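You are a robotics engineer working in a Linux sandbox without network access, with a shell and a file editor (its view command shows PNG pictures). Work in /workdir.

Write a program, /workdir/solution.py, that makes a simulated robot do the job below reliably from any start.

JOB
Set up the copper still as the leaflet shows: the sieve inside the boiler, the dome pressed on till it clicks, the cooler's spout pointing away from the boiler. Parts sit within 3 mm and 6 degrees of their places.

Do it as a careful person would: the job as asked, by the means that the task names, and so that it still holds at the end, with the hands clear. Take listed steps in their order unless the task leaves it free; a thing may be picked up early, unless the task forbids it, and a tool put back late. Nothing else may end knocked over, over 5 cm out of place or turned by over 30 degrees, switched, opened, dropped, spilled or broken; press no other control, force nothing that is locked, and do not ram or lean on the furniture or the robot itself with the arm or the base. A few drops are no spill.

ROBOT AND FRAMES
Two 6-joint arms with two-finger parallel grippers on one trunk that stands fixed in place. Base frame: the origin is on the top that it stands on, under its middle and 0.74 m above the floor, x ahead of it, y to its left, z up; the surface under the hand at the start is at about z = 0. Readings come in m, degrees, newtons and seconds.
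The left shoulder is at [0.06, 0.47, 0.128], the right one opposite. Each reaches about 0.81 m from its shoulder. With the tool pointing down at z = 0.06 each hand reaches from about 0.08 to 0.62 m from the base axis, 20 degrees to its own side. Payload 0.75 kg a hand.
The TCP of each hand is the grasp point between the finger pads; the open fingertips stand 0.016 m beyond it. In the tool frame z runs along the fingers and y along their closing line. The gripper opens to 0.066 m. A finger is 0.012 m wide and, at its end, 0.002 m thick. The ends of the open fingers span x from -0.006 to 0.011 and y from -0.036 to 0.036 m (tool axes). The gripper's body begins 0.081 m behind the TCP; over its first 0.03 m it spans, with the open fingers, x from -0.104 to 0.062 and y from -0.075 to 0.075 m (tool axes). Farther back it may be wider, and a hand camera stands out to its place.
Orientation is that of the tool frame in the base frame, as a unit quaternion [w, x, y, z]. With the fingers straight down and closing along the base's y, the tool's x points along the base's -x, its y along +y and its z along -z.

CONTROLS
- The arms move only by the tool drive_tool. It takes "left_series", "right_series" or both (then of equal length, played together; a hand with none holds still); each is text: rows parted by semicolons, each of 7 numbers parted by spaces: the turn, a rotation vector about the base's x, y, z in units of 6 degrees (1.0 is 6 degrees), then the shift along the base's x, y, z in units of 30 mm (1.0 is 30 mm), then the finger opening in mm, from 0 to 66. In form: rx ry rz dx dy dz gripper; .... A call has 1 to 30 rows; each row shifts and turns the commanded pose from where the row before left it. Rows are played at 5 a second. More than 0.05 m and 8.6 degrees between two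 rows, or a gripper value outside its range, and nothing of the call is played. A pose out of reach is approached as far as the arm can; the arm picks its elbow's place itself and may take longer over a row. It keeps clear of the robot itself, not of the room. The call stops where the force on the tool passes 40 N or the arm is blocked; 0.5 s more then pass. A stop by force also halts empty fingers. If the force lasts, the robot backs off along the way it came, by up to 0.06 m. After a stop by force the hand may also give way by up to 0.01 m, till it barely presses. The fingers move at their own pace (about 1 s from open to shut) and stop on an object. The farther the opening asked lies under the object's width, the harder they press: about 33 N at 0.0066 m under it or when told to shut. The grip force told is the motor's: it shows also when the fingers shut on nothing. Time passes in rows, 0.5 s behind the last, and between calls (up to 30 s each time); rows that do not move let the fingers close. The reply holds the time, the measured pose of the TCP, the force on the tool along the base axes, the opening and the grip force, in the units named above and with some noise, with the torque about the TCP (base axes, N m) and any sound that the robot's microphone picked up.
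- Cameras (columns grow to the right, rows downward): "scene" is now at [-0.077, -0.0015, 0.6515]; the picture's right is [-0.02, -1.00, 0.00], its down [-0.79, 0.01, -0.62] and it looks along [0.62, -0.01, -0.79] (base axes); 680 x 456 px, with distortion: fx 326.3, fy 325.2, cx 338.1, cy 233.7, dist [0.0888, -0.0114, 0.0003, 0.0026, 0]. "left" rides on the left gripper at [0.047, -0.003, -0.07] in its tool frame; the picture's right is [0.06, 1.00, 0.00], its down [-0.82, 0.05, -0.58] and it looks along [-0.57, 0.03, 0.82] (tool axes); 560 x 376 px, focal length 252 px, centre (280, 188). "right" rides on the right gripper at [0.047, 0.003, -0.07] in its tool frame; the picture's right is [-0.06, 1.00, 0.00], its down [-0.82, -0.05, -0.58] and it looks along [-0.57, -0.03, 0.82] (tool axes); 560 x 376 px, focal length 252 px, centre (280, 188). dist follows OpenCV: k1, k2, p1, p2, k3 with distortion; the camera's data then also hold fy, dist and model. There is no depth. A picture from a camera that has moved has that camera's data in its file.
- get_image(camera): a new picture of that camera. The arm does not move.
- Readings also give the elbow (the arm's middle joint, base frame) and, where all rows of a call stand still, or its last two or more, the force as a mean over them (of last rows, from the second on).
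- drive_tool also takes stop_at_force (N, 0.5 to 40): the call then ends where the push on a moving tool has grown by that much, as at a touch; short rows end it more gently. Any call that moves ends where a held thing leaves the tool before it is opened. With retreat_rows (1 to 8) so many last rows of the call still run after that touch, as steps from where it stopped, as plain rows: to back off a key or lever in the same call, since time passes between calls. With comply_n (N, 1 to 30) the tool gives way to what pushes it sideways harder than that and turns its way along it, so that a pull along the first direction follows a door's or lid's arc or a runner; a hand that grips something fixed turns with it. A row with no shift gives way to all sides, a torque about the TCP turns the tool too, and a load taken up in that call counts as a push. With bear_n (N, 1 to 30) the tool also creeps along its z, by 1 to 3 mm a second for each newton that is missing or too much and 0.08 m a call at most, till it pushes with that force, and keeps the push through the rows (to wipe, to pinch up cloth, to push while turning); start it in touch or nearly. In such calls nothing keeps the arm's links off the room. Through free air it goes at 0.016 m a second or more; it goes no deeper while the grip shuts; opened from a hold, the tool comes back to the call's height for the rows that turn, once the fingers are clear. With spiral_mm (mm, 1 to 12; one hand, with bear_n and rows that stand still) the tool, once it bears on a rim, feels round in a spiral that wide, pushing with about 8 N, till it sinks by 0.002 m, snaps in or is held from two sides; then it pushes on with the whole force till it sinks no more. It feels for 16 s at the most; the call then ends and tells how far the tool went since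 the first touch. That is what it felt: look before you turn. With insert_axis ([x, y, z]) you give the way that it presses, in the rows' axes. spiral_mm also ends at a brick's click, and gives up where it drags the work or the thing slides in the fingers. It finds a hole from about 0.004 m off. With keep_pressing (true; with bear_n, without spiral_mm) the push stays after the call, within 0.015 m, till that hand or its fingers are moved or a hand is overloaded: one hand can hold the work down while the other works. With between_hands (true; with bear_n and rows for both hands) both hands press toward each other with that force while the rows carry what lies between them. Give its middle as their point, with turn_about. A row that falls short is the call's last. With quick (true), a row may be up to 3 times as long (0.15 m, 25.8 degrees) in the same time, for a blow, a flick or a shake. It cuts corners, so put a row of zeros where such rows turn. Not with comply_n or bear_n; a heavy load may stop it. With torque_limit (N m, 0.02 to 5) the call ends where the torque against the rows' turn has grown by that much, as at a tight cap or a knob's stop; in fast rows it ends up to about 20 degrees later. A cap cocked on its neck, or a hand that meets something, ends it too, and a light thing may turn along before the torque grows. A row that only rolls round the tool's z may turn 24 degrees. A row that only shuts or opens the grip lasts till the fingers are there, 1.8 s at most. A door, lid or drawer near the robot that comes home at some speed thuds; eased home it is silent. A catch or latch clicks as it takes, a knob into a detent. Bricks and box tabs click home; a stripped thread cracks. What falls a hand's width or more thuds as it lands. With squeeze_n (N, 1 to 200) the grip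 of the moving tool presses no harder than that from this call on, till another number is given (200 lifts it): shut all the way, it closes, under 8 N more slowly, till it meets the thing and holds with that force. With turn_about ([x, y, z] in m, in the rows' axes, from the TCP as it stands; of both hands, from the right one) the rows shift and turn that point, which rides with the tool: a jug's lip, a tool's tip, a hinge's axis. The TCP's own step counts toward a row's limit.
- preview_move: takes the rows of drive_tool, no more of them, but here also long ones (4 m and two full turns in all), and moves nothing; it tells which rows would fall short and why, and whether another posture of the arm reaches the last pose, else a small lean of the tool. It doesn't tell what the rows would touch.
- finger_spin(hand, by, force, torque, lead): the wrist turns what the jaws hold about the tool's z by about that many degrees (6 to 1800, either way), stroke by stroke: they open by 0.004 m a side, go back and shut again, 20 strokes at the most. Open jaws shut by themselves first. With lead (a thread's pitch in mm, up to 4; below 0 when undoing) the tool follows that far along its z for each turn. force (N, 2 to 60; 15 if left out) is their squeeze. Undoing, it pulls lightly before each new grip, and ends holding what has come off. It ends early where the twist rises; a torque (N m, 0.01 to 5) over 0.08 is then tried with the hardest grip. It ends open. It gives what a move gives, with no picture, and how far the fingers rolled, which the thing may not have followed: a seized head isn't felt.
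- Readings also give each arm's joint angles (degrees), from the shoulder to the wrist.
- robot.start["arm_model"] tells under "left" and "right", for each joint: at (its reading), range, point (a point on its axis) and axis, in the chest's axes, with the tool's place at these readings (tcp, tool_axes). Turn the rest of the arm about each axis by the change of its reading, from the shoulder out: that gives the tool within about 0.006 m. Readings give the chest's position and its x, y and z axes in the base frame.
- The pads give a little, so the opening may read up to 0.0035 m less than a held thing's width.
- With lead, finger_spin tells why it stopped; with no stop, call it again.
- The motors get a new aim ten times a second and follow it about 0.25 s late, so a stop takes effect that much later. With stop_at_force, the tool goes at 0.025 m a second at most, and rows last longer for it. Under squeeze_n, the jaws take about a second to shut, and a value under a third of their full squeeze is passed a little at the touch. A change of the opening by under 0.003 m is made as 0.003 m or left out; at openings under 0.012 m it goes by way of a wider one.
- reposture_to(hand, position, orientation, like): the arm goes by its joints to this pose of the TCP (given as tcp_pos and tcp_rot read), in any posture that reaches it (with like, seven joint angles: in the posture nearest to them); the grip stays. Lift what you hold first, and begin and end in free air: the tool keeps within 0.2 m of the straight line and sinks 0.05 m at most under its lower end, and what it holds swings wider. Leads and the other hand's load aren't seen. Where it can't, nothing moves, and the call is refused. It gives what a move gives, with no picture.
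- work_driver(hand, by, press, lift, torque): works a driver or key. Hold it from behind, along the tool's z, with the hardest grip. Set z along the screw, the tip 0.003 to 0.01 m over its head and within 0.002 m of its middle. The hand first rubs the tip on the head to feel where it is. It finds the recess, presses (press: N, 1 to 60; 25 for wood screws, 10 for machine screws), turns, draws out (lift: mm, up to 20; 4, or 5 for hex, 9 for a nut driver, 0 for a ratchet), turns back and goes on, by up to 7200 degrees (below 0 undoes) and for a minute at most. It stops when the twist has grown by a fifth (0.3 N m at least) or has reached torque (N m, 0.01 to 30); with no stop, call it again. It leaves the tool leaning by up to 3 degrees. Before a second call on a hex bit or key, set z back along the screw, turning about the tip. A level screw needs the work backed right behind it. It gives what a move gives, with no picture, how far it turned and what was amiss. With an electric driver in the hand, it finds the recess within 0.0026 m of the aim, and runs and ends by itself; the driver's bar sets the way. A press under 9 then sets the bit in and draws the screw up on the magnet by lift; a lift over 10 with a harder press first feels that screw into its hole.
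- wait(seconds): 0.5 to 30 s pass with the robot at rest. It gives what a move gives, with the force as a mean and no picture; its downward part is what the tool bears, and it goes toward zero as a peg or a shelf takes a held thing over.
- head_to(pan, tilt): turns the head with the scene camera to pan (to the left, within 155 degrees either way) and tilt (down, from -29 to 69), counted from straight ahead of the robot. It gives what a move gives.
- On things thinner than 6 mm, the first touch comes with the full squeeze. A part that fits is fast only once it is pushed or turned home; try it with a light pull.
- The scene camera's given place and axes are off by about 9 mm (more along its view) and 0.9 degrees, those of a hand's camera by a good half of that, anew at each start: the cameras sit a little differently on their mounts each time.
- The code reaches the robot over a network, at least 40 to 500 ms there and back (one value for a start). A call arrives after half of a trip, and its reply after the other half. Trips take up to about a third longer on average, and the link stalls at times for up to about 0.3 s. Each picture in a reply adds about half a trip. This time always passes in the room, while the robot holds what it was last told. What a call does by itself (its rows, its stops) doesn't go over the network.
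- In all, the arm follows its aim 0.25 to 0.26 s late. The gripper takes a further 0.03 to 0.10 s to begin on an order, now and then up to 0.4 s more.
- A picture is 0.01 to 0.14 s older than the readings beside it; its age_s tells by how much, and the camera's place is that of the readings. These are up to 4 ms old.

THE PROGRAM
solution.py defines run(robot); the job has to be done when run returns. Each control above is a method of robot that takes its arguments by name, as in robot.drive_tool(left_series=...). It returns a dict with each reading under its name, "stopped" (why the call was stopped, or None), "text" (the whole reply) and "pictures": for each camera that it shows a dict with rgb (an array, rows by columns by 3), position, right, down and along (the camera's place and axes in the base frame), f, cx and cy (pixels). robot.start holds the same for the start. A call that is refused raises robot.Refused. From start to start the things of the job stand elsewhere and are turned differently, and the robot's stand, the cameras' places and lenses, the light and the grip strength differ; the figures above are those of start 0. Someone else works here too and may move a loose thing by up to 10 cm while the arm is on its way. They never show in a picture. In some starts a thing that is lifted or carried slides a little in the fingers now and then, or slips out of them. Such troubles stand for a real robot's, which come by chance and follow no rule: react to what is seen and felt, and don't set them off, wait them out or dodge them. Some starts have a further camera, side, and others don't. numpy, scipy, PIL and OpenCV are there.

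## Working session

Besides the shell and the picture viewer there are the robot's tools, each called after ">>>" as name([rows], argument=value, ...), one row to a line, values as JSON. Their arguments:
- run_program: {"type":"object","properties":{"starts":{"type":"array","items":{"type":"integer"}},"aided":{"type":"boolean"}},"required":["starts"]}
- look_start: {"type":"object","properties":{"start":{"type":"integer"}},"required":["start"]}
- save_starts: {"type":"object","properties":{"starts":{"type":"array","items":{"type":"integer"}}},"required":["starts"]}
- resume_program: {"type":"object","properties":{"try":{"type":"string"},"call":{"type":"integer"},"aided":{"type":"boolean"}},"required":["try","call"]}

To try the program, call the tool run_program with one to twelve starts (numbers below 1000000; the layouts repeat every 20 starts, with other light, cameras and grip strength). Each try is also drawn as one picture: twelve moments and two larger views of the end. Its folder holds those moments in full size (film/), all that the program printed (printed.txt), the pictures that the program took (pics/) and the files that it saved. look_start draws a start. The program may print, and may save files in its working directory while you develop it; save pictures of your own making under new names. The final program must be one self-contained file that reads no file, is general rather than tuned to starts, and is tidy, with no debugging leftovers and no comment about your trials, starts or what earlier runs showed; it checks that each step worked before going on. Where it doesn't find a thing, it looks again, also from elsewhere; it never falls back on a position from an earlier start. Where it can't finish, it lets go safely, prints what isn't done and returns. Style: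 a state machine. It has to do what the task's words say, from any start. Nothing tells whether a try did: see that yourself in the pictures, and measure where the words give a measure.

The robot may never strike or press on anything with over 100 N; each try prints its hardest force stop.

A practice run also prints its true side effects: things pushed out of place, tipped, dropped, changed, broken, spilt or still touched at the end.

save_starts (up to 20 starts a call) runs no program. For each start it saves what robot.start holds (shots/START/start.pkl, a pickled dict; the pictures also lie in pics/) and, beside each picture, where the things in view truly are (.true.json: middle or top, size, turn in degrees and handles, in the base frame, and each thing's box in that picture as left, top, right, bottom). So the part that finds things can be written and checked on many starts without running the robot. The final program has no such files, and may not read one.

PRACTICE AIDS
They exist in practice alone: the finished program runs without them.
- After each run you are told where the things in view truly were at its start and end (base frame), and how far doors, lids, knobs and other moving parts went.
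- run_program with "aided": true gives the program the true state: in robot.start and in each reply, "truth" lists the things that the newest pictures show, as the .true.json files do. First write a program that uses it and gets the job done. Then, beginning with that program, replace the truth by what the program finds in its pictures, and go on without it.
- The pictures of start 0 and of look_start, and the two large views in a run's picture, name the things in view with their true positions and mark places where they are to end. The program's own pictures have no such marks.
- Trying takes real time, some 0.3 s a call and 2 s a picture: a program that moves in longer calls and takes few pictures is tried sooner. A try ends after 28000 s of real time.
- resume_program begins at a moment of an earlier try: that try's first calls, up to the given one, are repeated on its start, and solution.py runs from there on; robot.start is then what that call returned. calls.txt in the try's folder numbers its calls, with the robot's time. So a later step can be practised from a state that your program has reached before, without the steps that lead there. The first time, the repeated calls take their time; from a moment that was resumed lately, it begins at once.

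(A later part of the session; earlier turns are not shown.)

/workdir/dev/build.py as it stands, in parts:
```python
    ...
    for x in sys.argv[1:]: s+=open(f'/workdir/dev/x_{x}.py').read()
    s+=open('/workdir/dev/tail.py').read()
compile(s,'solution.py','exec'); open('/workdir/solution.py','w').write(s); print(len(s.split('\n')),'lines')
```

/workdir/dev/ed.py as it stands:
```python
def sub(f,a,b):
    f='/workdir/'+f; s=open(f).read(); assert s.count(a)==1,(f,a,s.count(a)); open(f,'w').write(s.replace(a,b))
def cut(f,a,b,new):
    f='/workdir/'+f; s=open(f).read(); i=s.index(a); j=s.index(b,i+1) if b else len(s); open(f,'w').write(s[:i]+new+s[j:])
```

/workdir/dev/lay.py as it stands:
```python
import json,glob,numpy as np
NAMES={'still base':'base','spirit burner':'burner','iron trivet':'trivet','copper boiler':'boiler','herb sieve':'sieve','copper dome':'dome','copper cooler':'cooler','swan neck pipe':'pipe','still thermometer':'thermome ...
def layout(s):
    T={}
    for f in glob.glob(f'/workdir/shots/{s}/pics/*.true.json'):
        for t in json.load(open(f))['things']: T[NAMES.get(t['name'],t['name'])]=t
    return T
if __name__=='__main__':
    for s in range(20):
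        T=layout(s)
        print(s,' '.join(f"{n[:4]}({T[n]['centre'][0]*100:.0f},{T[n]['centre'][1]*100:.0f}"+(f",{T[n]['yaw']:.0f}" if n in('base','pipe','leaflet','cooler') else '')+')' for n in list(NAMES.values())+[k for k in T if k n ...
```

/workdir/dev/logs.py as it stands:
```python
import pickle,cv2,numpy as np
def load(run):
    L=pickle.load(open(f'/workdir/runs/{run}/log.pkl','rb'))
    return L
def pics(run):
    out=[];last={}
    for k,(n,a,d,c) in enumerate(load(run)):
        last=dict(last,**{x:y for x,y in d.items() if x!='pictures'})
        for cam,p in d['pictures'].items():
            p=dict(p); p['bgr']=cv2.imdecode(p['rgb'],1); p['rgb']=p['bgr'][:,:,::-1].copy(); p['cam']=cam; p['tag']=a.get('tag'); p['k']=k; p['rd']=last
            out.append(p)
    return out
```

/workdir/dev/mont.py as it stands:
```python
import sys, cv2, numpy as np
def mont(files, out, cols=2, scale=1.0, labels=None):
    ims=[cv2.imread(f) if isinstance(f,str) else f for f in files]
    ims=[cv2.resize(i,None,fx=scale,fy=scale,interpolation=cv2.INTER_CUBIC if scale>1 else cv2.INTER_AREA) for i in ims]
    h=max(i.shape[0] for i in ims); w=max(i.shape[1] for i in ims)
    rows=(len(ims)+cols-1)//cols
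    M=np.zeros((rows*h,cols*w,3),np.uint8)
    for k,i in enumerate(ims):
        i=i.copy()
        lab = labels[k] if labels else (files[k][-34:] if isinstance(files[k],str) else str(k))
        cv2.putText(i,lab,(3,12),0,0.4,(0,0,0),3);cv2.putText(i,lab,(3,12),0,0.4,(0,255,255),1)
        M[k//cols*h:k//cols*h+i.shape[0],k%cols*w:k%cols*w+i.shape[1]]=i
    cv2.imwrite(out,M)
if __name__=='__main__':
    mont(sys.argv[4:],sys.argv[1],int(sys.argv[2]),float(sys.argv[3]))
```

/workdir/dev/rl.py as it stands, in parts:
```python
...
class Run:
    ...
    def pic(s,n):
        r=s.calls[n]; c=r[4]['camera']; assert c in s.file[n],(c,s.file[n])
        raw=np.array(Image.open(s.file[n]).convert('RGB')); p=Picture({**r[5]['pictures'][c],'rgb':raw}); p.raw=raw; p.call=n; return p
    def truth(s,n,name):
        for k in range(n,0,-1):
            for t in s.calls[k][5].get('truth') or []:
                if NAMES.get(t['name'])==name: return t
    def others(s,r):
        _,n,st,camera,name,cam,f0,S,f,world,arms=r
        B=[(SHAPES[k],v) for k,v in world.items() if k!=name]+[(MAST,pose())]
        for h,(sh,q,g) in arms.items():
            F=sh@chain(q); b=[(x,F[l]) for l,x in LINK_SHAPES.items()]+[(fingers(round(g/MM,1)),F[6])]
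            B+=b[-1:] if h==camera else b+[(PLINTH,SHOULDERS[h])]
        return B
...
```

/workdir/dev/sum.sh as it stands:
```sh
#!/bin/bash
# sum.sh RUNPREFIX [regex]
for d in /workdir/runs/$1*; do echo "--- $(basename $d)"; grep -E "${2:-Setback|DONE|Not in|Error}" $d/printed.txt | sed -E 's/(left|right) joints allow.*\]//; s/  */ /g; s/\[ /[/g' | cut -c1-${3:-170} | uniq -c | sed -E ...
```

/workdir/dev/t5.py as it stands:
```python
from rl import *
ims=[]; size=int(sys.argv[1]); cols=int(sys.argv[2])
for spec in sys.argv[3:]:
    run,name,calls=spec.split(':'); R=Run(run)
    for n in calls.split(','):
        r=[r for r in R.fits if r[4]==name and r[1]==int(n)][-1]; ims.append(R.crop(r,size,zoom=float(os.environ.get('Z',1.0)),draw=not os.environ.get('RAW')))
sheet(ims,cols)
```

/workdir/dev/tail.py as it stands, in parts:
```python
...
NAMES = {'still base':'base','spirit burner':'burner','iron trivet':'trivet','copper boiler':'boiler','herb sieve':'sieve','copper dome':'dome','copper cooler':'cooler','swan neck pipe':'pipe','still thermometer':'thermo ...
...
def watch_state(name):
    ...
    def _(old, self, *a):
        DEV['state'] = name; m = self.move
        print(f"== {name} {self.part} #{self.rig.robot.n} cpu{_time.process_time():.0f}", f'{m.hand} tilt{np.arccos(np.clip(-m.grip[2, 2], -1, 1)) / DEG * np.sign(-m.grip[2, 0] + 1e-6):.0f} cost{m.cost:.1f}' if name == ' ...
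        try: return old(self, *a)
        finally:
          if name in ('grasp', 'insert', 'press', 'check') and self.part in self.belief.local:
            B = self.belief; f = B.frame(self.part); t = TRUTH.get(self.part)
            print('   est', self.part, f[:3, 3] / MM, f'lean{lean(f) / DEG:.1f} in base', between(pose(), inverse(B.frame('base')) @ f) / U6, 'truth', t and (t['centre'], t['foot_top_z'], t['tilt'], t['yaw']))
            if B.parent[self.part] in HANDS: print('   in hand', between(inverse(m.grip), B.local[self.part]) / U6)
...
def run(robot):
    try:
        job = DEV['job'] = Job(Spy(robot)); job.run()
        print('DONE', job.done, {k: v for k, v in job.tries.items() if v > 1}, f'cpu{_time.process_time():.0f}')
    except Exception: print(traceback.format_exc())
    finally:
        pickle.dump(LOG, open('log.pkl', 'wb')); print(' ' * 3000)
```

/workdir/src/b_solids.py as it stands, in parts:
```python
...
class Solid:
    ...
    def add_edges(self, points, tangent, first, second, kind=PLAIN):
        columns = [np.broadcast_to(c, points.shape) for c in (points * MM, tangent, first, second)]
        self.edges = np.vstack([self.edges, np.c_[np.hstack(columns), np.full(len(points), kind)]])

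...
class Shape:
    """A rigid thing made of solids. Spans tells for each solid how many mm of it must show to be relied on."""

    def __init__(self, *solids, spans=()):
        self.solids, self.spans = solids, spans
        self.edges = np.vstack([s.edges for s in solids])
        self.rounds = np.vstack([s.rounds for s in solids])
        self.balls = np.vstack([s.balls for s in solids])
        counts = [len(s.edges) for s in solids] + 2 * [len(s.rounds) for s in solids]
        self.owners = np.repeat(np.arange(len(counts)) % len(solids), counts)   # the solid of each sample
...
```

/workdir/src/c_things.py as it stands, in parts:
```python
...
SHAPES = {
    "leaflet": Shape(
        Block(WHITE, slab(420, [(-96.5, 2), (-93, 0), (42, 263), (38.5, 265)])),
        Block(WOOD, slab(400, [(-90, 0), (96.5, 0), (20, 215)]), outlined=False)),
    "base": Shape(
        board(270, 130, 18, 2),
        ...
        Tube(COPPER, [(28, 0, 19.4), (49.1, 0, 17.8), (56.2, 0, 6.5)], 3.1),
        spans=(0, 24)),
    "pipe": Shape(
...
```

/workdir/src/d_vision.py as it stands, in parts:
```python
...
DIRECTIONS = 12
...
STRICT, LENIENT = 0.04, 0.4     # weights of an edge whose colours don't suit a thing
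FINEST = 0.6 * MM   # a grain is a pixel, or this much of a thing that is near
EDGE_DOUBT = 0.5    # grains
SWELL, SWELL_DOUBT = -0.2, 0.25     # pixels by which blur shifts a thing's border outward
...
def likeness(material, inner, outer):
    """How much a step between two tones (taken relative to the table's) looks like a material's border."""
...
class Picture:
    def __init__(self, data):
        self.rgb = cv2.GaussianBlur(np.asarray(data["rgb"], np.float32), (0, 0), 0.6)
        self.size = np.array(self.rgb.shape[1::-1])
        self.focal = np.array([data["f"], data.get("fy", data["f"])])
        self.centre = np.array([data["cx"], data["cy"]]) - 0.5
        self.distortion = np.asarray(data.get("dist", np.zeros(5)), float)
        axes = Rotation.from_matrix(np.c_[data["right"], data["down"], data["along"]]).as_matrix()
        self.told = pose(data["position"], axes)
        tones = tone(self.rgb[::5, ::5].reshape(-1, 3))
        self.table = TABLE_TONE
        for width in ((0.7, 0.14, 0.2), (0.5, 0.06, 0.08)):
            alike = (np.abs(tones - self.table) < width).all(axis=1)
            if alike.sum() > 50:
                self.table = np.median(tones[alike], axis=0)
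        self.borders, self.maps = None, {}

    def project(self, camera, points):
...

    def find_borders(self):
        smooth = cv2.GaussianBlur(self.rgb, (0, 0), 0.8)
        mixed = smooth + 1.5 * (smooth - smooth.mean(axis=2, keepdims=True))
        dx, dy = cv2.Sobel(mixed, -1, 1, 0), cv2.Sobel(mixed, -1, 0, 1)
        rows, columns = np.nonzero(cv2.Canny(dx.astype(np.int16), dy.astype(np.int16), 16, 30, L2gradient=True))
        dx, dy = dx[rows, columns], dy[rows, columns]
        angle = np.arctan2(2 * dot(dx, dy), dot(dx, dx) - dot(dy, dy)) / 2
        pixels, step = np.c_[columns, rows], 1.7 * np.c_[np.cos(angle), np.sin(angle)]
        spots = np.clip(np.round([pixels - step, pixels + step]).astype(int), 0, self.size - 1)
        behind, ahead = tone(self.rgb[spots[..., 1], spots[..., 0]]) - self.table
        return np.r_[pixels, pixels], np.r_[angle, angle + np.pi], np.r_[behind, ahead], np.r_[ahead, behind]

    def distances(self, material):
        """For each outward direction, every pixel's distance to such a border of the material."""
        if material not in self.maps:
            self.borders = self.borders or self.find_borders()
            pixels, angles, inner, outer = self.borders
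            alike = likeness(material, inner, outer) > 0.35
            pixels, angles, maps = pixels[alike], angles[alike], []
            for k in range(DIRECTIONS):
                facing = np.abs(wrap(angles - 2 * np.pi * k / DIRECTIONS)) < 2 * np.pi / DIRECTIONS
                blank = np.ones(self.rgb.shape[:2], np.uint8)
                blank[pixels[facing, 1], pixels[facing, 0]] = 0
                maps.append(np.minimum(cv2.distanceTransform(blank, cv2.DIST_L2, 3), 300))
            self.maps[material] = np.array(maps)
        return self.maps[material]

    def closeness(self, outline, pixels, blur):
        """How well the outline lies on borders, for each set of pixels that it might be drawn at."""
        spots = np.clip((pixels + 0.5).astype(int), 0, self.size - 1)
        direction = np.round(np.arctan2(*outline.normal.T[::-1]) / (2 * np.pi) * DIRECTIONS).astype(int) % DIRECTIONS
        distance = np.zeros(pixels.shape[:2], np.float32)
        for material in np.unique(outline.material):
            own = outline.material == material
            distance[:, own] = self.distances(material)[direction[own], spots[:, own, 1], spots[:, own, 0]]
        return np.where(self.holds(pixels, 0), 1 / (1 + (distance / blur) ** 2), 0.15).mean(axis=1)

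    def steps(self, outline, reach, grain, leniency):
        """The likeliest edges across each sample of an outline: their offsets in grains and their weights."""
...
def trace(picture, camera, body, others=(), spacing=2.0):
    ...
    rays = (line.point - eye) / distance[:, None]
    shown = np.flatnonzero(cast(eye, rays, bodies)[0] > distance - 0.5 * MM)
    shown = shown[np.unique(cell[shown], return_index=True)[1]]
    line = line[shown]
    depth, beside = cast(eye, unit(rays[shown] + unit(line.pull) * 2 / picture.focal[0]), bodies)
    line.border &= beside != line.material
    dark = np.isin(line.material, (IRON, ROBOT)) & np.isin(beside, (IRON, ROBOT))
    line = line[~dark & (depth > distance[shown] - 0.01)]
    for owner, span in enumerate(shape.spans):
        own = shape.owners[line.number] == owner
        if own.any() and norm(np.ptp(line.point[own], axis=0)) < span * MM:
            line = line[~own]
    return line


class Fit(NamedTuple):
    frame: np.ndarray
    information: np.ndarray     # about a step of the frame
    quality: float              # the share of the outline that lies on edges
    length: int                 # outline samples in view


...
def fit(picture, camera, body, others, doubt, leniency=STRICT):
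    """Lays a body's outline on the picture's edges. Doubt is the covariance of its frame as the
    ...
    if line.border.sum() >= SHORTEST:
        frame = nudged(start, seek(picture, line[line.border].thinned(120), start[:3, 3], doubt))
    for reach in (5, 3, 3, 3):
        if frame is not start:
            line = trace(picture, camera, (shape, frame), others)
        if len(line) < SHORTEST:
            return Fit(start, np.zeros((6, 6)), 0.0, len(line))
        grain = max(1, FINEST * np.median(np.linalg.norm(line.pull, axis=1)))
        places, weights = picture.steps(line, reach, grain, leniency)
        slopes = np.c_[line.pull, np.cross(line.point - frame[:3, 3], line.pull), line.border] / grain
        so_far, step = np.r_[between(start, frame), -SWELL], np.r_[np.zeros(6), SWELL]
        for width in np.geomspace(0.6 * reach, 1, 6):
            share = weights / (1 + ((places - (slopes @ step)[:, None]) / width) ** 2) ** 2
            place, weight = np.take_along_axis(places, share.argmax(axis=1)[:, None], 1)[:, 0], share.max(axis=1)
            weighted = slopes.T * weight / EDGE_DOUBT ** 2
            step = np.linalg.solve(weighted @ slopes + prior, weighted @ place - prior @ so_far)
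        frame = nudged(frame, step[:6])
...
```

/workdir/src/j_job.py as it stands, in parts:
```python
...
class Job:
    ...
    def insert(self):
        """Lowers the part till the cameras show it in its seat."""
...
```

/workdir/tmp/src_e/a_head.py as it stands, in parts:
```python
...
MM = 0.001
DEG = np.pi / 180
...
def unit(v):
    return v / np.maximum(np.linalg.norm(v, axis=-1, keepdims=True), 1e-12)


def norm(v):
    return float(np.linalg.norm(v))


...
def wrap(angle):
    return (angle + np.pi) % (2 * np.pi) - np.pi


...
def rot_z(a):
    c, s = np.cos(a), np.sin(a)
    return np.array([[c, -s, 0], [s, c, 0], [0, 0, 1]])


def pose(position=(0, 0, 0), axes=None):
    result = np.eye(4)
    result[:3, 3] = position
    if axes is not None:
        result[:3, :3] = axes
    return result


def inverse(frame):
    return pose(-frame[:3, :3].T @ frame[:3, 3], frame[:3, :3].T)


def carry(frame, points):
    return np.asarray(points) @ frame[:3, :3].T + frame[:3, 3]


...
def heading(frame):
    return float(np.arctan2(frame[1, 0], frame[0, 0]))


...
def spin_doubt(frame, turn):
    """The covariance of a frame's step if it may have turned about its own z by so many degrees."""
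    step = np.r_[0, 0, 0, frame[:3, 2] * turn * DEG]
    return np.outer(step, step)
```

>>> run_program(starts=[200,202,203,204,205,208,213,218])

```text
start 200: the program ran to its end; ended at 1219 s after 511 calls; force stops 0; side effects: none; picture: runs/019_start200/film.png
truly, at the start (base frame, m): still base middle [0.29, 0.017, 0.035], turned -54.0 degrees; spirit burner middle [0.398, 0.233, 0.018], turned 116.0 degrees; iron trivet middle [0.582, 0.311, 0.025], turned 33.0 degrees; copper boiler middle [0.522, 0.112, 0.038], turned -120.0 degrees; herb sieve middle [0.435, 0.335, 0.024], turned -170.0 degrees; copper cooler middle [0.156, -0.269, 0.042], turned 142.0 degrees; swan neck pipe middle [0.421, -0.296, 0.065], turned -85.0 degrees; still thermometer middle [0.515, -0.272, 0.014], turned 155.0 degrees; copper dome middle [0.508, -0.094, 0.03], turned 38.0 degrees; small wooden stand middle [0.319, -0.261, 0.014], turned -90.0 degrees; pipe rest middle [0.421, -0.296, 0.037], turned -85.0 degrees; leaflet middle [0.673, -0.24, 0.133], turned -92.0 degrees
truly, at the end (base frame, m): still base middle [0.29, 0.017, 0.035], turned -54.0 degrees; iron trivet middle [0.25, 0.073, 0.043], turned -54.0 degrees; copper boiler middle [0.249, 0.073, 0.101], turned -146.0 degrees; copper cooler middle [0.348, -0.063, 0.104], turned -54.0 degrees; swan neck pipe middle [0.294, 0.011, 0.183], turned -54.0 degrees; still thermometer middle [0.248, 0.073, 0.233], turned 174.0 degrees; copper dome middle [0.249, 0.073, 0.161], turned 89.0 degrees; small wooden stand middle [0.319, -0.261, 0.014], turned -90.0 degrees; pipe rest middle [0.421, -0.296, 0.037], turned -85.0 degrees

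start 202: the program ran to its end; ended at 1146 s after 500 calls; force stops 0; side effects: none; picture: runs/019_start202/film.png
truly, at the start (base frame, m): still base middle [0.367, 0.025, 0.035], turned -90.0 degrees; spirit burner middle [0.377, 0.217, 0.018], turned -39.0 degrees; iron trivet middle [0.447, 0.379, 0.025], turned -143.0 degrees; copper boiler middle [0.564, 0.128, 0.038], turned -78.0 degrees; herb sieve middle [0.325, 0.326, 0.024], turned -50.0 degrees; copper cooler middle [0.261, -0.392, 0.042], turned -105.0 degrees; swan neck pipe middle [0.475, -0.267, 0.065], turned -83.0 degrees; still thermometer middle [0.468, 0.025, 0.014], turned 160.0 degrees; copper dome middle [0.202, 0.024, 0.03], turned -104.0 degrees; small wooden stand middle [0.319, -0.261, 0.014], turned -90.0 degrees; pipe rest middle [0.475, -0.267, 0.037], turned -83.0 degrees; leaflet middle [0.647, -0.21, 0.133], turned -92.0 degrees
truly, at the end (base frame, m): still base middle [0.367, 0.025, 0.035], turned -90.0 degrees; spirit burner middle [0.367, 0.095, 0.036], turned -54.0 degrees; iron trivet middle [0.368, 0.094, 0.043], turned -180.0 degrees; copper boiler middle [0.368, 0.094, 0.101], turned -90.0 degrees; copper cooler middle [0.367, -0.075, 0.104], turned -91.0 degrees; swan neck pipe middle [0.367, 0.017, 0.183], turned -90.0 degrees; still thermometer middle [0.368, 0.094, 0.233], turned 114.0 degrees; copper dome middle [0.368, 0.094, 0.161], turned -68.0 degrees; small wooden stand middle [0.319, -0.261, 0.014], turned -90.0 degrees; pipe rest middle [0.476, -0.267, 0.037], turned -84.0 degrees

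start 203: the program ran to its end; ended at 1040 s after 474 calls; force stops 0; side effects: none; picture: runs/019_start203/film.png
truly, at the start (base frame, m): still base middle [0.367, 0.075, 0.035], turned -90.0 degrees; spirit burner middle [0.216, 0.09, 0.018], turned -14.0 degrees; iron trivet middle [0.174, 0.29, 0.025], turned -81.0 degrees; copper boiler middle [0.502, 0.105, 0.038], turned 7.0 degrees; herb sieve middle [0.376, 0.444, 0.024], turned -74.0 degrees; copper cooler middle [0.228, -0.362, 0.042], turned -59.0 degrees; swan neck pipe middle [0.41, -0.205, 0.065], turned -100.0 degrees; still thermometer middle [0.24, -0.009, 0.014], turned 73.0 degrees; copper dome middle [0.246, -0.117, 0.03], turned -14.0 degrees; small wooden stand middle [0.319, -0.211, 0.014], turned -90.0 degrees; pipe rest middle [0.41, -0.205, 0.037], turned -100.0 degrees; leaflet middle [0.615, -0.184, 0.133], turned -87.0 degrees
truly, at the end (base frame, m): still base middle [0.367, 0.075, 0.035], turned -90.0 degrees; spirit burner middle [0.368, 0.145, 0.036], turned 17.0 degrees; iron trivet middle [0.367, 0.144, 0.043], turned 0.0 degrees; copper boiler middle [0.367, 0.143, 0.101], turned 10.0 degrees; copper cooler middle [0.367, -0.025, 0.104], turned -89.0 degrees; swan neck pipe middle [0.367, 0.066, 0.183], turned -90.0 degrees; still thermometer middle [0.368, 0.144, 0.233], turned 102.0 degrees; copper dome middle [0.367, 0.143, 0.161], turned 17.0 degrees; small wooden stand middle [0.319, -0.211, 0.014], turned -90.0 degrees; pipe rest middle [0.41, -0.204, 0.037], turned -100.0 degrees

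start 204: the simulator could not run this start; take another

start 205: the program ran to its end; ended at 1280 s after 671 calls; force stops 0; side effects: none; picture: runs/019_start205/film.png
truly, at the start (base frame, m): still base middle [0.503, 0.225, 0.035], turned 23.0 degrees; spirit burner middle [0.474, 0.563, 0.018], turned 154.0 degrees; iron trivet middle [0.275, 0.554, 0.025], turned 55.0 degrees; copper boiler middle [0.226, 0.206, 0.038], turned -87.0 degrees; herb sieve middle [0.235, 0.313, 0.024], turned -19.0 degrees; copper cooler middle [0.142, -0.102, 0.042], turned 77.0 degrees; swan neck pipe middle [0.434, -0.041, 0.065], turned -97.0 degrees; still thermometer middle [0.522, -0.004, 0.014], turned -103.0 degrees; copper dome middle [0.417, -0.274, 0.03], turned 163.0 degrees; small wooden stand middle [0.319, -0.161, 0.014], turned -90.0 degrees; leaflet middle [0.653, -0.147, 0.133], turned -90.0 degrees
truly, at the end (base frame, m): still base middle [0.503, 0.224, 0.035], turned 23.0 degrees; spirit burner middle [0.438, 0.197, 0.036], turned 102.0 degrees; iron trivet middle [0.439, 0.198, 0.043], turned 21.0 degrees; copper boiler middle [0.439, 0.198, 0.101], turned -61.0 degrees; copper cooler middle [0.596, 0.263, 0.104], turned 23.0 degrees; swan neck pipe middle [0.51, 0.228, 0.183], turned 23.0 degrees; still thermometer middle [0.439, 0.198, 0.233], turned -97.0 degrees; copper dome middle [0.439, 0.198, 0.161], turned -108.0 degrees; small wooden stand middle [0.319, -0.161, 0.014], turned -90.0 degrees

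start 208: the simulator could not run this start; take another

start 213: the program ran to its end; ended at 1084 s after 483 calls; force stops 0; side effects: none; picture: runs/019_start213/film.png
truly, at the start (base frame, m): still base middle [0.195, 0.087, 0.035], turned -91.0 degrees; spirit burner middle [0.326, 0.147, 0.018], turned 27.0 degrees; iron trivet middle [0.195, 0.322, 0.025], turned 29.0 degrees; copper boiler middle [0.45, 0.347, 0.038], turned 61.0 degrees; herb sieve middle [0.419, 0.14, 0.024], turned 30.0 degrees; copper cooler middle [0.085, -0.278, 0.042], turned 21.0 degrees; swan neck pipe middle [0.322, -0.148, 0.065], turned -90.0 degrees; still thermometer middle [0.252, -0.089, 0.014], turned -74.0 degrees; copper dome middle [0.323, 0.023, 0.03], turned 113.0 degrees; pipe rest middle [0.322, -0.148, 0.037], turned -90.0 degrees; leaflet middle [0.567, -0.14, 0.133], turned -90.0 degrees; small wooden stand middle [0.219, -0.161, 0.014], turned -90.0 degrees
truly, at the end (base frame, m): still base middle [0.195, 0.087, 0.035], turned -91.0 degrees; iron trivet middle [0.197, 0.156, 0.043], turned 90.0 degrees; copper boiler middle [0.197, 0.157, 0.101], turned 9.0 degrees; copper cooler middle [0.194, -0.013, 0.104], turned -90.0 degrees; swan neck pipe middle [0.196, 0.079, 0.183], turned -91.0 degrees; still thermometer middle [0.197, 0.157, 0.233], turned -106.0 degrees; copper dome middle [0.197, 0.157, 0.161], turned 65.0 degrees

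start 218: the program ran to its end; ended at 1102 s after 573 calls; force stops 0; side effects: none; picture: runs/019_start218/film.png
truly, at the start (base frame, m): still base middle [0.305, 0.168, 0.035], turned -82.0 degrees; spirit burner middle [0.433, 0.017, 0.018], turned 3.0 degrees; iron trivet middle [0.394, 0.547, 0.025], turned -132.0 degrees; copper boiler middle [0.528, 0.269, 0.038], turned 102.0 degrees; herb sieve middle [0.335, 0.424, 0.024], turned 59.0 degrees; copper cooler middle [0.328, -0.248, 0.042], turned -7.0 degrees; swan neck pipe middle [0.43, -0.131, 0.065], turned -93.0 degrees; still thermometer middle [0.503, -0.1, 0.014], turned -174.0 degrees; copper dome middle [0.332, -0.076, 0.03], turned -82.0 degrees
truly, at the end (base frame, m): still base middle [0.305, 0.168, 0.035], turned -82.0 degrees; spirit burner middle [0.294, 0.236, 0.036], turned 14.0 degrees; iron trivet middle [0.295, 0.237, 0.043], turned -171.0 degrees; copper boiler middle [0.296, 0.237, 0.101], turned 36.0 degrees; copper cooler middle [0.32, 0.069, 0.104], turned -81.0 degrees; swan neck pipe middle [0.307, 0.159, 0.183], turned -82.0 degrees; still thermometer middle [0.296, 0.236, 0.233], turned -120.0 degrees; copper dome middle [0.296, 0.237, 0.161], turned -72.0 degrees; small wooden stand middle [0.319, -0.159, 0.014], turned -91.0 degrees
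```

```bash
cd /workdir; rm -rf tmp/src_f; cp -r src tmp/src_f; for d in runs/019_start204 runs/019_start208 runs/017_start103 runs/017_start104; do echo $d; ls -la $d | tail -n +4; tail -c 300 $d/printed.txt; tail -n 2 $d/calls.txt 2>/dev/null | cut -c1-200; done; dev/sum.sh 019 'Setback|DONE|Not in|Error|Neither|NONE.*low|Trace' 190 20 | sed "s/DONE.*\] /DONE /" | cut -c1-130
```

```text
runs/019_start204
drwxr-xr-x  2 agent agent   4096 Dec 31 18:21 .link
drwxr-xr-x  2 agent agent   4096 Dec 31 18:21 pics
-rw-r--r--  1 agent agent   4786 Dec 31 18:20 printed.txt
-rw-r--r--  1 agent agent 114294 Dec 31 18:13 solution.py
 F[-4.2, 1.0, -0.3] gap11.5/0.0 right joints allow a turn about the tool's z of: [310.0, -30.0]
    turn#34 r cooler yaw-106 False None
    #35 t113 r n16 go[-177.24  162.36   22.84] miss[ 0.86 -0.68 -0.75] F[2.6, 2.2, 1.6] gap11.5/0.1 right joints allow a turn about the tool's z of: [320.0, -20.0]
runs/019_start208
drwxr-xr-x  2 agent agent   4096 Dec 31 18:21 .link
drwxr-xr-x  2 agent agent   4096 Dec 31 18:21 pics
-rw-r--r--  1 agent agent   5403 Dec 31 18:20 printed.txt
-rw-r--r--  1 agent agent 114294 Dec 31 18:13 solution.py
51 -283.91  110.15] miss[-0.91  1.22 -0.65] F[3.2, 2.9, 3.4] gap12.5/0.0 right joints allow a turn about the tool's z of: [230.0, -110.0]
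    #40 t119 r n19 go[ -87.92 -239.29   40.37] miss[0.23 0.9  2.15] F[3.5, 1.2, 3.7] gap12.5/0.1 right joints allow a turn about the tool's z of: [170.0, -170.0]
runs/017_start103
drwxr-xr-x  2 agent agent   4096 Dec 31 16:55 .link
drwxr-xr-x  2 agent agent   4096 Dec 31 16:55 pics
-rw-r--r--  1 agent agent   5019 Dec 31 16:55 printed.txt
-rw-r--r--  1 agent agent 112369 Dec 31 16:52 solution.py
 58.78  76.55] miss[ 0.84 -3.29 -0.84] F[-5.7, -3.7, -2.5] gap12.2/0.1 right joints allow a turn about the tool's z of: [90.0, -250.0]
    #38 t116 r n15 go[-115.13 -297.8    84.05] miss[-1.48  2.18 -0.05] F[2.9, 1.4, 3.1] gap12.2/0.0 right joints allow a turn about the tool's z of: [170.0, -170.0]
runs/017_start104
drwxr-xr-x  2 agent agent   4096 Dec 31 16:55 .link
drwxr-xr-x  2 agent agent   4096 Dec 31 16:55 pics
-rw-r--r--  1 agent agent   3762 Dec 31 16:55 printed.txt
-rw-r--r--  1 agent agent 112369 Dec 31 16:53 solution.py
0.73] F[2.2, -2.8, 0.9] gap11.5/0.1 left joints allow a turn about the tool's z of: [110.0, -240.0]
    turn#23 l cooler yaw69 True None
    #24 t92 l n19 go[121.46 262.81 165.16] miss[ 2.82 -1.69 -2.47] F[-2.0, -0.4, -3.8] gap11.5/0.0 left joints allow a turn about the tool's z of: [170.0, -170.0]
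--- 019_start200
Setback: the left arm was stopped: stopped in row 12 (left hand): the held thing left the tool; the commanded pose is now the meas
Setback: the dome is not where it was
DONE {'trivet': 2, 'dome': 2} cpu171
--- 019_start202
DONE {} cpu161
--- 019_start203
DONE {} cpu156
--- 019_start204
--- 019_start205
Setback: the cooler did not sink into its place
Setback: the cooler does not sit in its place
DONE {'dome': 2, 'cooler': 4} cpu168
--- 019_start208
--- 019_start213
DONE {} cpu156
--- 019_start218
Setback: the sieve is not where it was
Setback: the left arm was stopped: stopped in row 8 (left hand): the held thing left the tool; the commanded pose is now the measu
DONE {'sieve': 2, 'pipe': 2, 'thermometer': 2} cpu180
```

```bash
cd /workdir/dev; export OMP_NUM_THREADS=1 OPENBLAS_NUM_THREADS=1; free -m | head -2; cat /sys/fs/cgroup/memory.max /sys/fs/cgroup/memory.peak /sys/fs/cgroup/memory.events 2>/dev/null; df -h /workdir | tail -1; head -c 900 t4.py; cd ..; echo; awk '/== approach cooler/,/== approach pipe/' runs/019_start205/printed.txt | grep -E 'fit cooler.*#.*#|est c|Setback|== approach' | sed -E 's/  */ /g; s/ truth None//; s/ m[0-9.]+//g' | cut -c1-130
```

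```text
               total        used        free      shared  buff/cache   available
Mem:            3984         264        3787          13         112        3719
/dev/vda        252G  4.7G   77G   6% /
from lib import *
def world(s):
    B=Belief()
    for n,t in layout(s).items(): B.put(n,None,true_pose(t),doubts(1,1))
    for h,sg in zip(HANDS,(1,-1)): B.local[h+' camera']=pose((.047,-.003*sg,-.07),Rotation.from_matrix(np.c_[[.06*sg,1,0],[-.82,.05*sg,-.58],[-.57,.03*sg,.82]]).as_matrix())
    return B
def one(B,part,out,tries=5):
    for k in range(tries):
        m=plan_move(B,part)
        if m is None: out.append(f'{part[:4]}:FAIL'); B.put(part,None,seat_frame(B,SEATS[part]),doubts(1,1)); return False
        w=''
        try:
            t=B.frame(part)@m.grip; q1=B.solve(m.hand,backed(t,.05,.04)); w+=str(len(Space(B,m.hand).way(PARKED,q1)))
            q2=B.solve(m.hand,backed(t,0,LIFT+.014*(part in('pipe','thermometer')))); q3=B.solve(m.hand,backed(m.goal@m.grip,0,LIFT+m.seat.depth*MM))
            B.put(part,m.hand,inverse(m.grip),doubts(1,1)); B.reading[m.hand]=q2
           
== approach cooler #360 cpu152 left tilt35 cost1.7
 est cooler [ 136.09 -118.56 28.9 ] lean1.2 in base [-467.66 -172.88 29.36 -1.1 -0.59 52.65]
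 fit cooler l#386 q0.84x364 r#387 q0.81x118 d[-0.19 -0.7 -0.28 -0.39 -0.1 0.32] sz5.4
 fit cooler l#389 q0.86x367 r#390 q0.84x139 d[-0.11 -0.1 0.04 -0.08 0.02 -0.05] sz6.7
 fit cooler l#394 q0.84x366 r#395 q0.83x146 SLIP d[ 0.06 0.57 0.48 0.21 0.12 -0.51] sz9.1
 fit cooler l#402 q0.74x413 r#403 q0.66x151 d[ -0.27 -0.23 -0.12 -0.13 0.06 -11.96] sz0.4
 fit cooler l#408 q0.84x362 r#409 q0.70x138 d[-0.12 0.77 0.32 0.54 0.05 -0.45] sz1.8
 fit cooler l#415 q0.72x412 r#416 q0.80x110 d[-0.31 0.69 0.07 0.44 0.11 -0.12] sz0.4
 fit cooler l#422 q0.70x414 r#423 q0.78x110 SLIP d[-0.28 0.26 0.04 0.05 0.11 -1.8 ] sz0.4
 est cooler [583.07 248.43 64.94] lean4.4 in base [84.85 -2.18 64.75 0.58 4.38 -1.87]
Setback: the cooler did not sink into its place
 fit cooler r#435 q0.83x163 l#434 q0.63x367 SLIP d[ 0.04 0.28 -2.32 0.5 0.51 16.05] sz0.8
 fit cooler l#437 q0.71x363 r#438 q0.83x217 d[-0.08 -0.39 -0.1 -0.33 -0.23 5.69] sz0.5
 fit cooler l#442 q0.73x367 r#443 q0.81x214 d[ 0.12 -0.04 0.02 -0.13 -0.25 0.07] sz0.5
 fit cooler l#450 q0.73x364 r#451 q0.86x222 d[-0.82 0.55 -0.17 0.48 0.49 0.07] sz0.4
 est cooler [ 135.94 -119.36 -0.63] lean0.6 in base [-468.33 -173.34 -0.39 -0.51 0.27 58.29]
 fit cooler l#456 q0.88x284 r#457 q0.85x240 d[-0.19 0.35 -0.12 0.33 0.05 -0.95] sz0.4
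 est cooler [ 135.77 -118.58 -0.75] lean0.2 in base [-468.19 -172.54 -0.5 -0.18 -0.08 57.26]
== approach cooler #461 cpu157 left tilt25 cost3.7
 est cooler [ 137.28 -120.54 26.76] lean1.1 in base [-467.2 -175.07 26.98 -1.08 -0.21 61.02]
 fit cooler l#482 q0.70x451 r#483 q0.71x146 d[-0.31 -0.5 -5.28 -0.28 0.08 -0.78] sz0.4
 fit cooler r#486 q0.84x152 l#485 q0.80x400 SLIP d[ 0.06 0.31 -0.2 0.33 0. 0.73] sz6.0
 fit cooler l#488 q0.81x403 r#489 q0.85x146 d[-0.03 -0.58 0.02 -0.42 -0.03 0.99] sz5.9
 fit cooler l#498 q0.75x439 r#499 q0.80x161 d[ 0.27 -0.18 0.12 -0.17 -0.14 1.19] sz0.4
 est cooler [582.27 249.14 63.62] lean0.4 in base [84.22 -0.7 63.45 -0.21 -0.35 1.21]
 fit cooler l#505 q0.79x290 r#506 q0.85x140 d[ 0.78 1.67 -0.59 0.03 -0.07 2.32] sz0.4
 est cooler [582.89 250.22 62.61] lean0.6 in base [85.1 0.12 62.45 -0.39 -0.4 3.59]
Setback: the cooler does not sit in its place
== approach cooler #510 cpu160 left tilt25 cost0.6
 est cooler [583.19 249.21 101.99] lean1.0 in base [ 84.85 -1. 101.82 -0.69 -0.72 3.33]
 fit cooler l#530 q0.74x378 r#531 q0.81x118 d[-0.03 0.02 -0.18 0.05 0.07 -0.01] sz5.9
 fit cooler l#533 q0.74x387 r#534 q0.86x150 d[-0.2 0.02 -0.12 -0.08 0.13 -7.01] sz0.7
 fit cooler l#536 q0.70x392 r#537 q0.87x151 d[-0.29 0.03 -0.39 -0.03 0.2 -0.53] sz0.6
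 fit cooler l#544 q0.72x393 r#545 q0.86x129 d[ 0.22 0.08 0.25 0.03 -0.09 -0.27] sz0.6
 est cooler [583.75 250.84 63.72] lean2.5 in base [85.96 0.14 63.55 -2.06 1.47 -0.38]
 fit cooler l#551 q0.82x258 r#552 q0.84x145 d[ 0.17 -1.61 -0.72 1.21 -0.82 3.42] sz0.5
 est cooler [584.27 249.09 62.96] lean1.3 in base [85.71 -1.67 62.79 -1.31 0.11 2.93]
== approach pipe #555 cpu162 left tilt-35 cost1.7
```

```bash
cd /workdir/dev; export OMP_NUM_THREADS=1 OPENBLAS_NUM_THREADS=1; Z=1.15 python t5.py 325 4 019_start205:cooler:394,402,403,415,498,499,505,506,544,545,551,552
```

```text
(no output)
```

View /workdir/tmp/a.png

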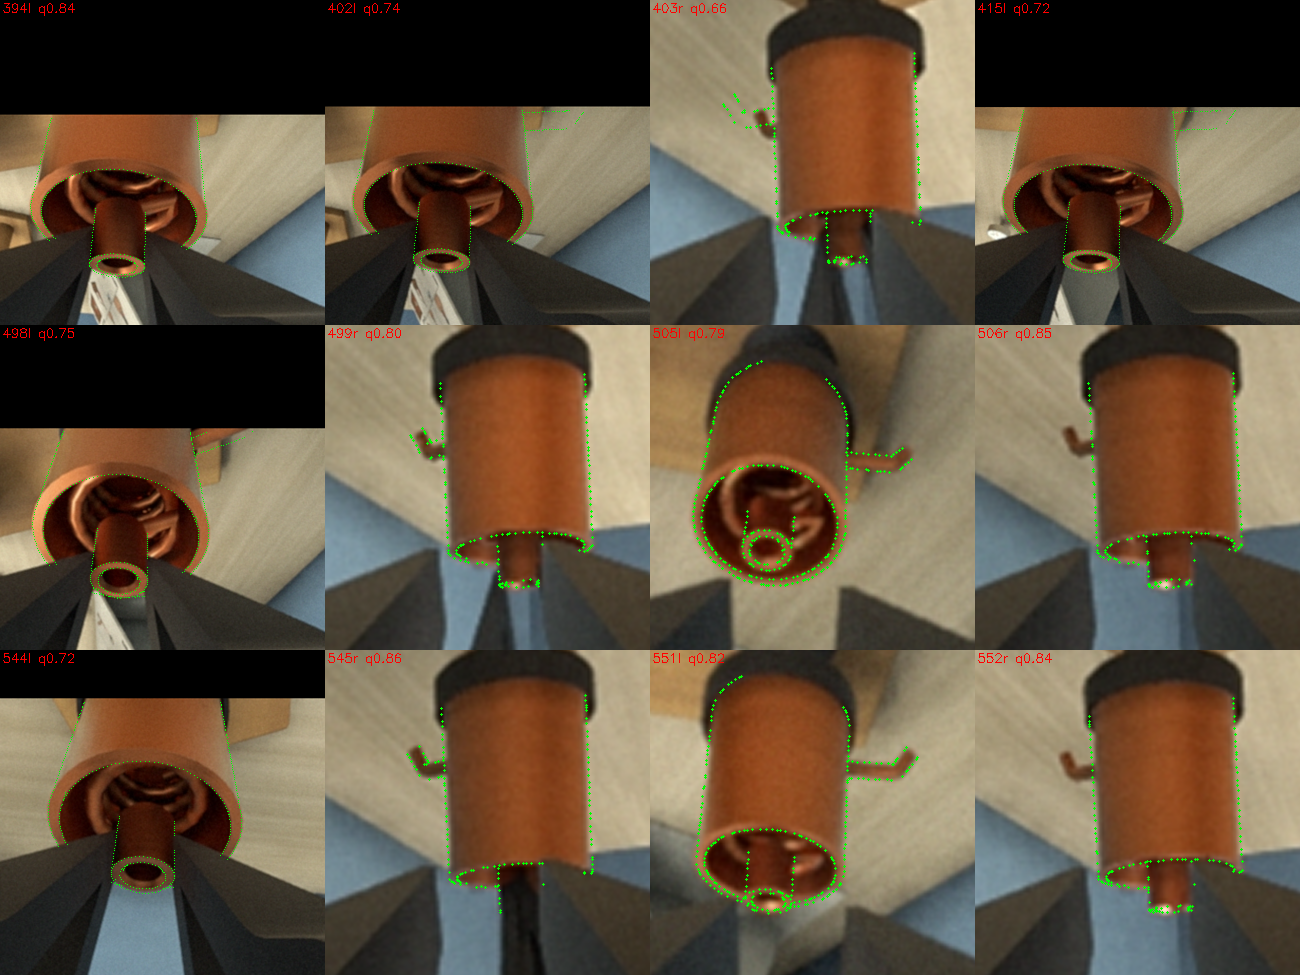

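```bash
cd /workdir/dev; export OMP_NUM_THREADS=1 OPENBLAS_NUM_THREADS=1; cat lib.py | head -12; cat > t14.py <<'E'
from rl import *
rng=np.random.default_rng(0); D=[]; sh=SHAPES['cooler']
for d in sorted(glob.glob('/workdir/runs/01[4568]_*')):
    R=Run(os.path.basename(d))
    for r in R.fits:
        if r[4]=='cooler' and r[3]!='scene' and r[2] in('bring','insert','check') and norm(r[8][0][:2,3]-carry(r[9]['base'],(.085,0,0))[:2])<.01:
            t=[t for t in R.calls[r[1]][5].get('truth') or [] if NAMES.get(t['name'])=='cooler']
            if not t: continue
            want=heading(r[9]['base'])+(t[0]['yaw']-R.truth(r[1],'base')['yaw'])*DEG; f=r[8][0]; f=f@pose(axes=rot_z(want-heading(f)))
            c=R.calls[r[1]]; D.append((os.path.basename(d),r,f,{**c[5]['pictures'][r[3]],'rgb':R.pic(r[1]).raw}))
pickle.dump(D,open('/workdir/tmp/cool.pkl','wb')); print(len(D))
E
python t14.py; cat > t15.py <<'E'
from rl import *
import lib
mode=sys.argv[1]; sh=SHAPES['cooler']; sh.spans=(); rng=np.random.default_rng(0); out=[]
G=fit.__globals__; _trace=G['trace']; _steps=Picture.steps
if 'b' in mode:
    def tr(*a,**k):
        l=_trace(*a,**k); return l[l.border|(sh.owners[l.number]==0)]
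    G['trace']=tr
if 's' in mode: Picture.steps=lambda s,o,reach,grain,len_: _steps(s,o,reach,grain,np.where(sh.owners[o.number]==1,0.0,len_)[:,None])
for d,r,f0,data in pickle.load(open('/workdir/tmp/cool.pkl','rb')):
    p=Picture(data); O=Run.others(None,r)
    for k in range(2):
        f=f0@pose(axes=rot_z(rng.normal()*4.5*DEG)); S=r[7]+spin_doubt(f,5)
        F=fit(p,r[5],(sh,f),O,S,LENIENT); line=G['trace'](p,r[5],(sh,F.frame),O); own=sh.owners[line.number]==1
        sd=np.sqrt(np.linalg.inv(np.linalg.inv(S)+F.information)[5,5])/DEG; e=unit(carry(inverse(f0),r[5][:3,3])-(.04,0,.02))
        if own.any() and sd<1.2: out.append((norm(np.ptp(line.point[own],axis=0))/MM,wrap(heading(F.frame)-heading(f0))/DEG,sd,*e))
out=np.array(out); print(mode)
for a,b in ((0,8),(8,14),(14,18),(18,24),(24,60)):
    o=out[(out[:,0]>=a)&(out[:,0]<b)]
    if len(o): print(a,b,len(o),'mean%.1f rms%.1f max%.1f n>3:%d sd%.1f'%(o[:,1].mean(),np.sqrt((o[:,1]**2).mean()),abs(o[:,1]).max(),(abs(o[:,1])>3).sum(),np.median(o[:,2])))
o=out[(out[:,0]>24)&(abs(out[:,1])<6)]
print([(f'{a:.1f}',len(q),f'{q.mean():.1f}+-{q.std():.1f}') for a in np.arange(-1,1,.25) for q in [o[(o[:,4]>a)&(o[:,4]<a+.25),1]] if len(q)])
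E
(python t15.py n; python t15.py b) > ../tmp/o1 & (python t15.py s; python t15.py bs) > ../tmp/o2; wait; cat ../tmp/o1 ../tmp/o2
```

```text
import sys,json,os,glob,time,pickle
sys.path.insert(0,'/workdir/dev')
for f in sorted(glob.glob('/workdir/src/*.py')): exec(compile(open(f).read(),f,'exec'))
from mont import mont
from lay import layout,NAMES
import logs
cv2.setNumThreads(1)
np.set_printoptions(precision=2,suppress=True,linewidth=170)
U6=np.array([MM]*3+[DEG]*3)
def true_pose(t):
    n=NAMES[t['name']]; R=rot_z(t['yaw']*DEG); c=np.array([*t['centre'][:2],t['foot_top_z'][0]])
    if n=='cooler': c=c-R@[.0145,0,0]
638
n
0 8 8 mean1.7 rms4.0 max10.6 n>3:2 sd0.6
8 14 68 mean0.2 rms3.4 max12.6 n>3:11 sd0.4
14 18 37 mean-0.6 rms4.0 max13.5 n>3:8 sd0.3
18 24 70 mean-0.8 rms2.0 max12.4 n>3:4 sd0.3
24 60 406 mean-0.3 rms1.4 max7.7 n>3:12 sd0.3
[('-1.0', 86, '-0.7+-1.3'), ('-0.8', 44, '-0.6+-1.3'), ('-0.5', 62, '-1.1+-0.9'), ('-0.2', 22, '-0.2+-0.4'), ('0.0', 60, '-0.4+-0.7'), ('0.2', 30, '0.4+-1.2'), ('0.5', 68, '0.5+-0.8'), ('0.8', 32, '-0.1+-1.4')]
b
0 8 20 mean1.5 rms3.6 max10.6 n>3:3 sd0.6
8 14 65 mean-0.0 rms2.5 max10.8 n>3:7 sd0.4
14 18 55 mean-0.3 rms3.5 max13.5 n>3:8 sd0.3
18 24 91 mean-0.8 rms1.8 max12.4 n>3:4 sd0.3
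24 60 352 mean-0.3 rms1.3 max4.9 n>3:10 sd0.3
[('-1.0', 86, '-0.8+-1.3'), ('-0.8', 44, '-0.6+-1.3'), ('-0.5', 58, '-1.2+-0.9'), ('-0.2', 12, '-0.1+-0.2'), ('0.0', 32, '-0.1+-0.4'), ('0.2', 20, '0.9+-1.2'), ('0.5', 68, '0.5+-0.8'), ('0.8', 32, '-0.1+-1.4')]
s
0 8 7 mean0.5 rms1.3 max3.2 n>3:1 sd0.6
8 14 67 mean0.4 rms2.8 max12.6 n>3:8 sd0.4
14 18 36 mean-0.7 rms3.0 max13.6 n>3:3 sd0.3
18 24 67 mean-0.8 rms1.9 max11.1 n>3:4 sd0.3
24 60 406 mean-0.3 rms1.4 max7.8 n>3:12 sd0.3
[('-1.0', 86, '-0.8+-1.3'), ('-0.8', 44, '-0.6+-1.2'), ('-0.5', 62, '-1.1+-0.9'), ('-0.2', 22, '-0.2+-0.4'), ('0.0', 60, '-0.4+-0.8'), ('0.2', 30, '0.4+-1.2'), ('0.5', 68, '0.5+-0.8'), ('0.8', 32, '-0.1+-1.4')]
bs
0 8 19 mean1.1 rms2.6 max6.6 n>3:3 sd0.5
8 14 63 mean0.4 rms1.9 max8.2 n>3:5 sd0.4
14 18 56 mean-0.4 rms2.5 max13.6 n>3:3 sd0.3
18 24 88 mean-0.9 rms1.8 max11.1 n>3:4 sd0.3
24 60 352 mean-0.4 rms1.3 max4.9 n>3:10 sd0.3
[('-1.0', 86, '-0.8+-1.3'), ('-0.8', 44, '-0.6+-1.2'), ('-0.5', 58, '-1.2+-0.9'), ('-0.2', 12, '-0.1+-0.2'), ('0.0', 32, '-0.1+-0.4'), ('0.2', 20, '0.9+-1.2'), ('0.5', 68, '0.5+-0.8'), ('0.8', 32, '-0.1+-1.4')]
```

```bash
cd /workdir/dev; cat > /tmp/e5.py <<'E'
import sys; sys.path.insert(0,'/workdir/dev')
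from ed import *
cut('src/b_solids.py','    """A rigid thing made of solids.','        self.edges = np.vstack','''    """A rigid thing made of solids. Pointer is the number of a solid that alone tells a round thing's heading."""

    def __init__(self, *solids, pointer=-1):
        self.solids, self.pointer = solids, pointer
''')
sub('src/c_things.py','spans=(0, 24)),','pointer=1),')
f='src/d_vision.py'
cut(f,'    for owner, span in enumerate','\n\nclass Fit','''    line.pointing = shape.owners[line.number] == shape.pointer
    points = line.point[line.pointing & line.border]
    plain = len(points) > 0 and norm(np.ptp(points, axis=0)) > GLIMPSE
    return line[~line.pointing | line.border & plain]
''')
sub(f,'picture.steps(line, reach, grain, leniency)','picture.steps(line, reach, grain, leniency * ~line.pointing[:, None])')
sub(f,'EDGE_DOUBT = 0.5','GLIMPSE = 14 * MM   # less of a pointer than this is no guide\nEDGE_DOUBT = 0.5')
sub(f,'''        self.borders, self.maps = None, {}
''','')
sub(f,'''    def find_borders(self):
''','''    @functools.cached_property
    def borders(self):
        """Every edge pixel, once for either side, with its outward direction and the tones inside and outside."""
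''')
cut(f,'    def distances(self','    def closeness','''    @functools.lru_cache(8)
    def distances(self, material):
        """For each outward direction, every pixel's distance to such a border of the material."""
        pixels, angles, inner, outer = self.borders
        alike = likeness(material, inner, outer) > 0.35
        pixels, angles, maps = pixels[alike], angles[alike], []
        for k in range(DIRECTIONS):
            facing = np.abs(wrap(angles - 2 * np.pi * k / DIRECTIONS)) < 2 * np.pi / DIRECTIONS
            blank = np.ones(self.rgb.shape[:2], np.uint8)
            blank[pixels[facing, 1], pixels[facing, 0]] = 0
            maps.append(np.minimum(cv2.distanceTransform(blank, cv2.DIST_L2, 3), 300))
        return np.array(maps, np.float16)

''')
sub('dev/tail.py',"f'cpu{_time.process_time():.0f}')\n    except","f'cpu{_time.process_time():.0f}', 'MB', __import__('resource').getrusage(0).ru_maxrss // 1024)\n    except")
sub('dev/tail.py',"""cpu{_time.process_time():.0f}", f'{m.hand}""","""cpu{_time.process_time():.0f} MB{__import__('resource').getrusage(0).ru_maxrss // 1024}", f'{m.hand}""")
E
python /tmp/e5.py; export OMP_NUM_THREADS=1 OPENBLAS_NUM_THREADS=1; python t10.py 016_start4 thermometer 522 535 | sort -r | head -3; cd ..; python dev/build.py
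```

```text
q0.70x334 [145.  22.  15.] l89 low0.0
q0.54x212 [248.  44.  25.] l78 low11.8
q0.37x233 [146.  27. -37.] l160 low-55.0
2213 lines
```

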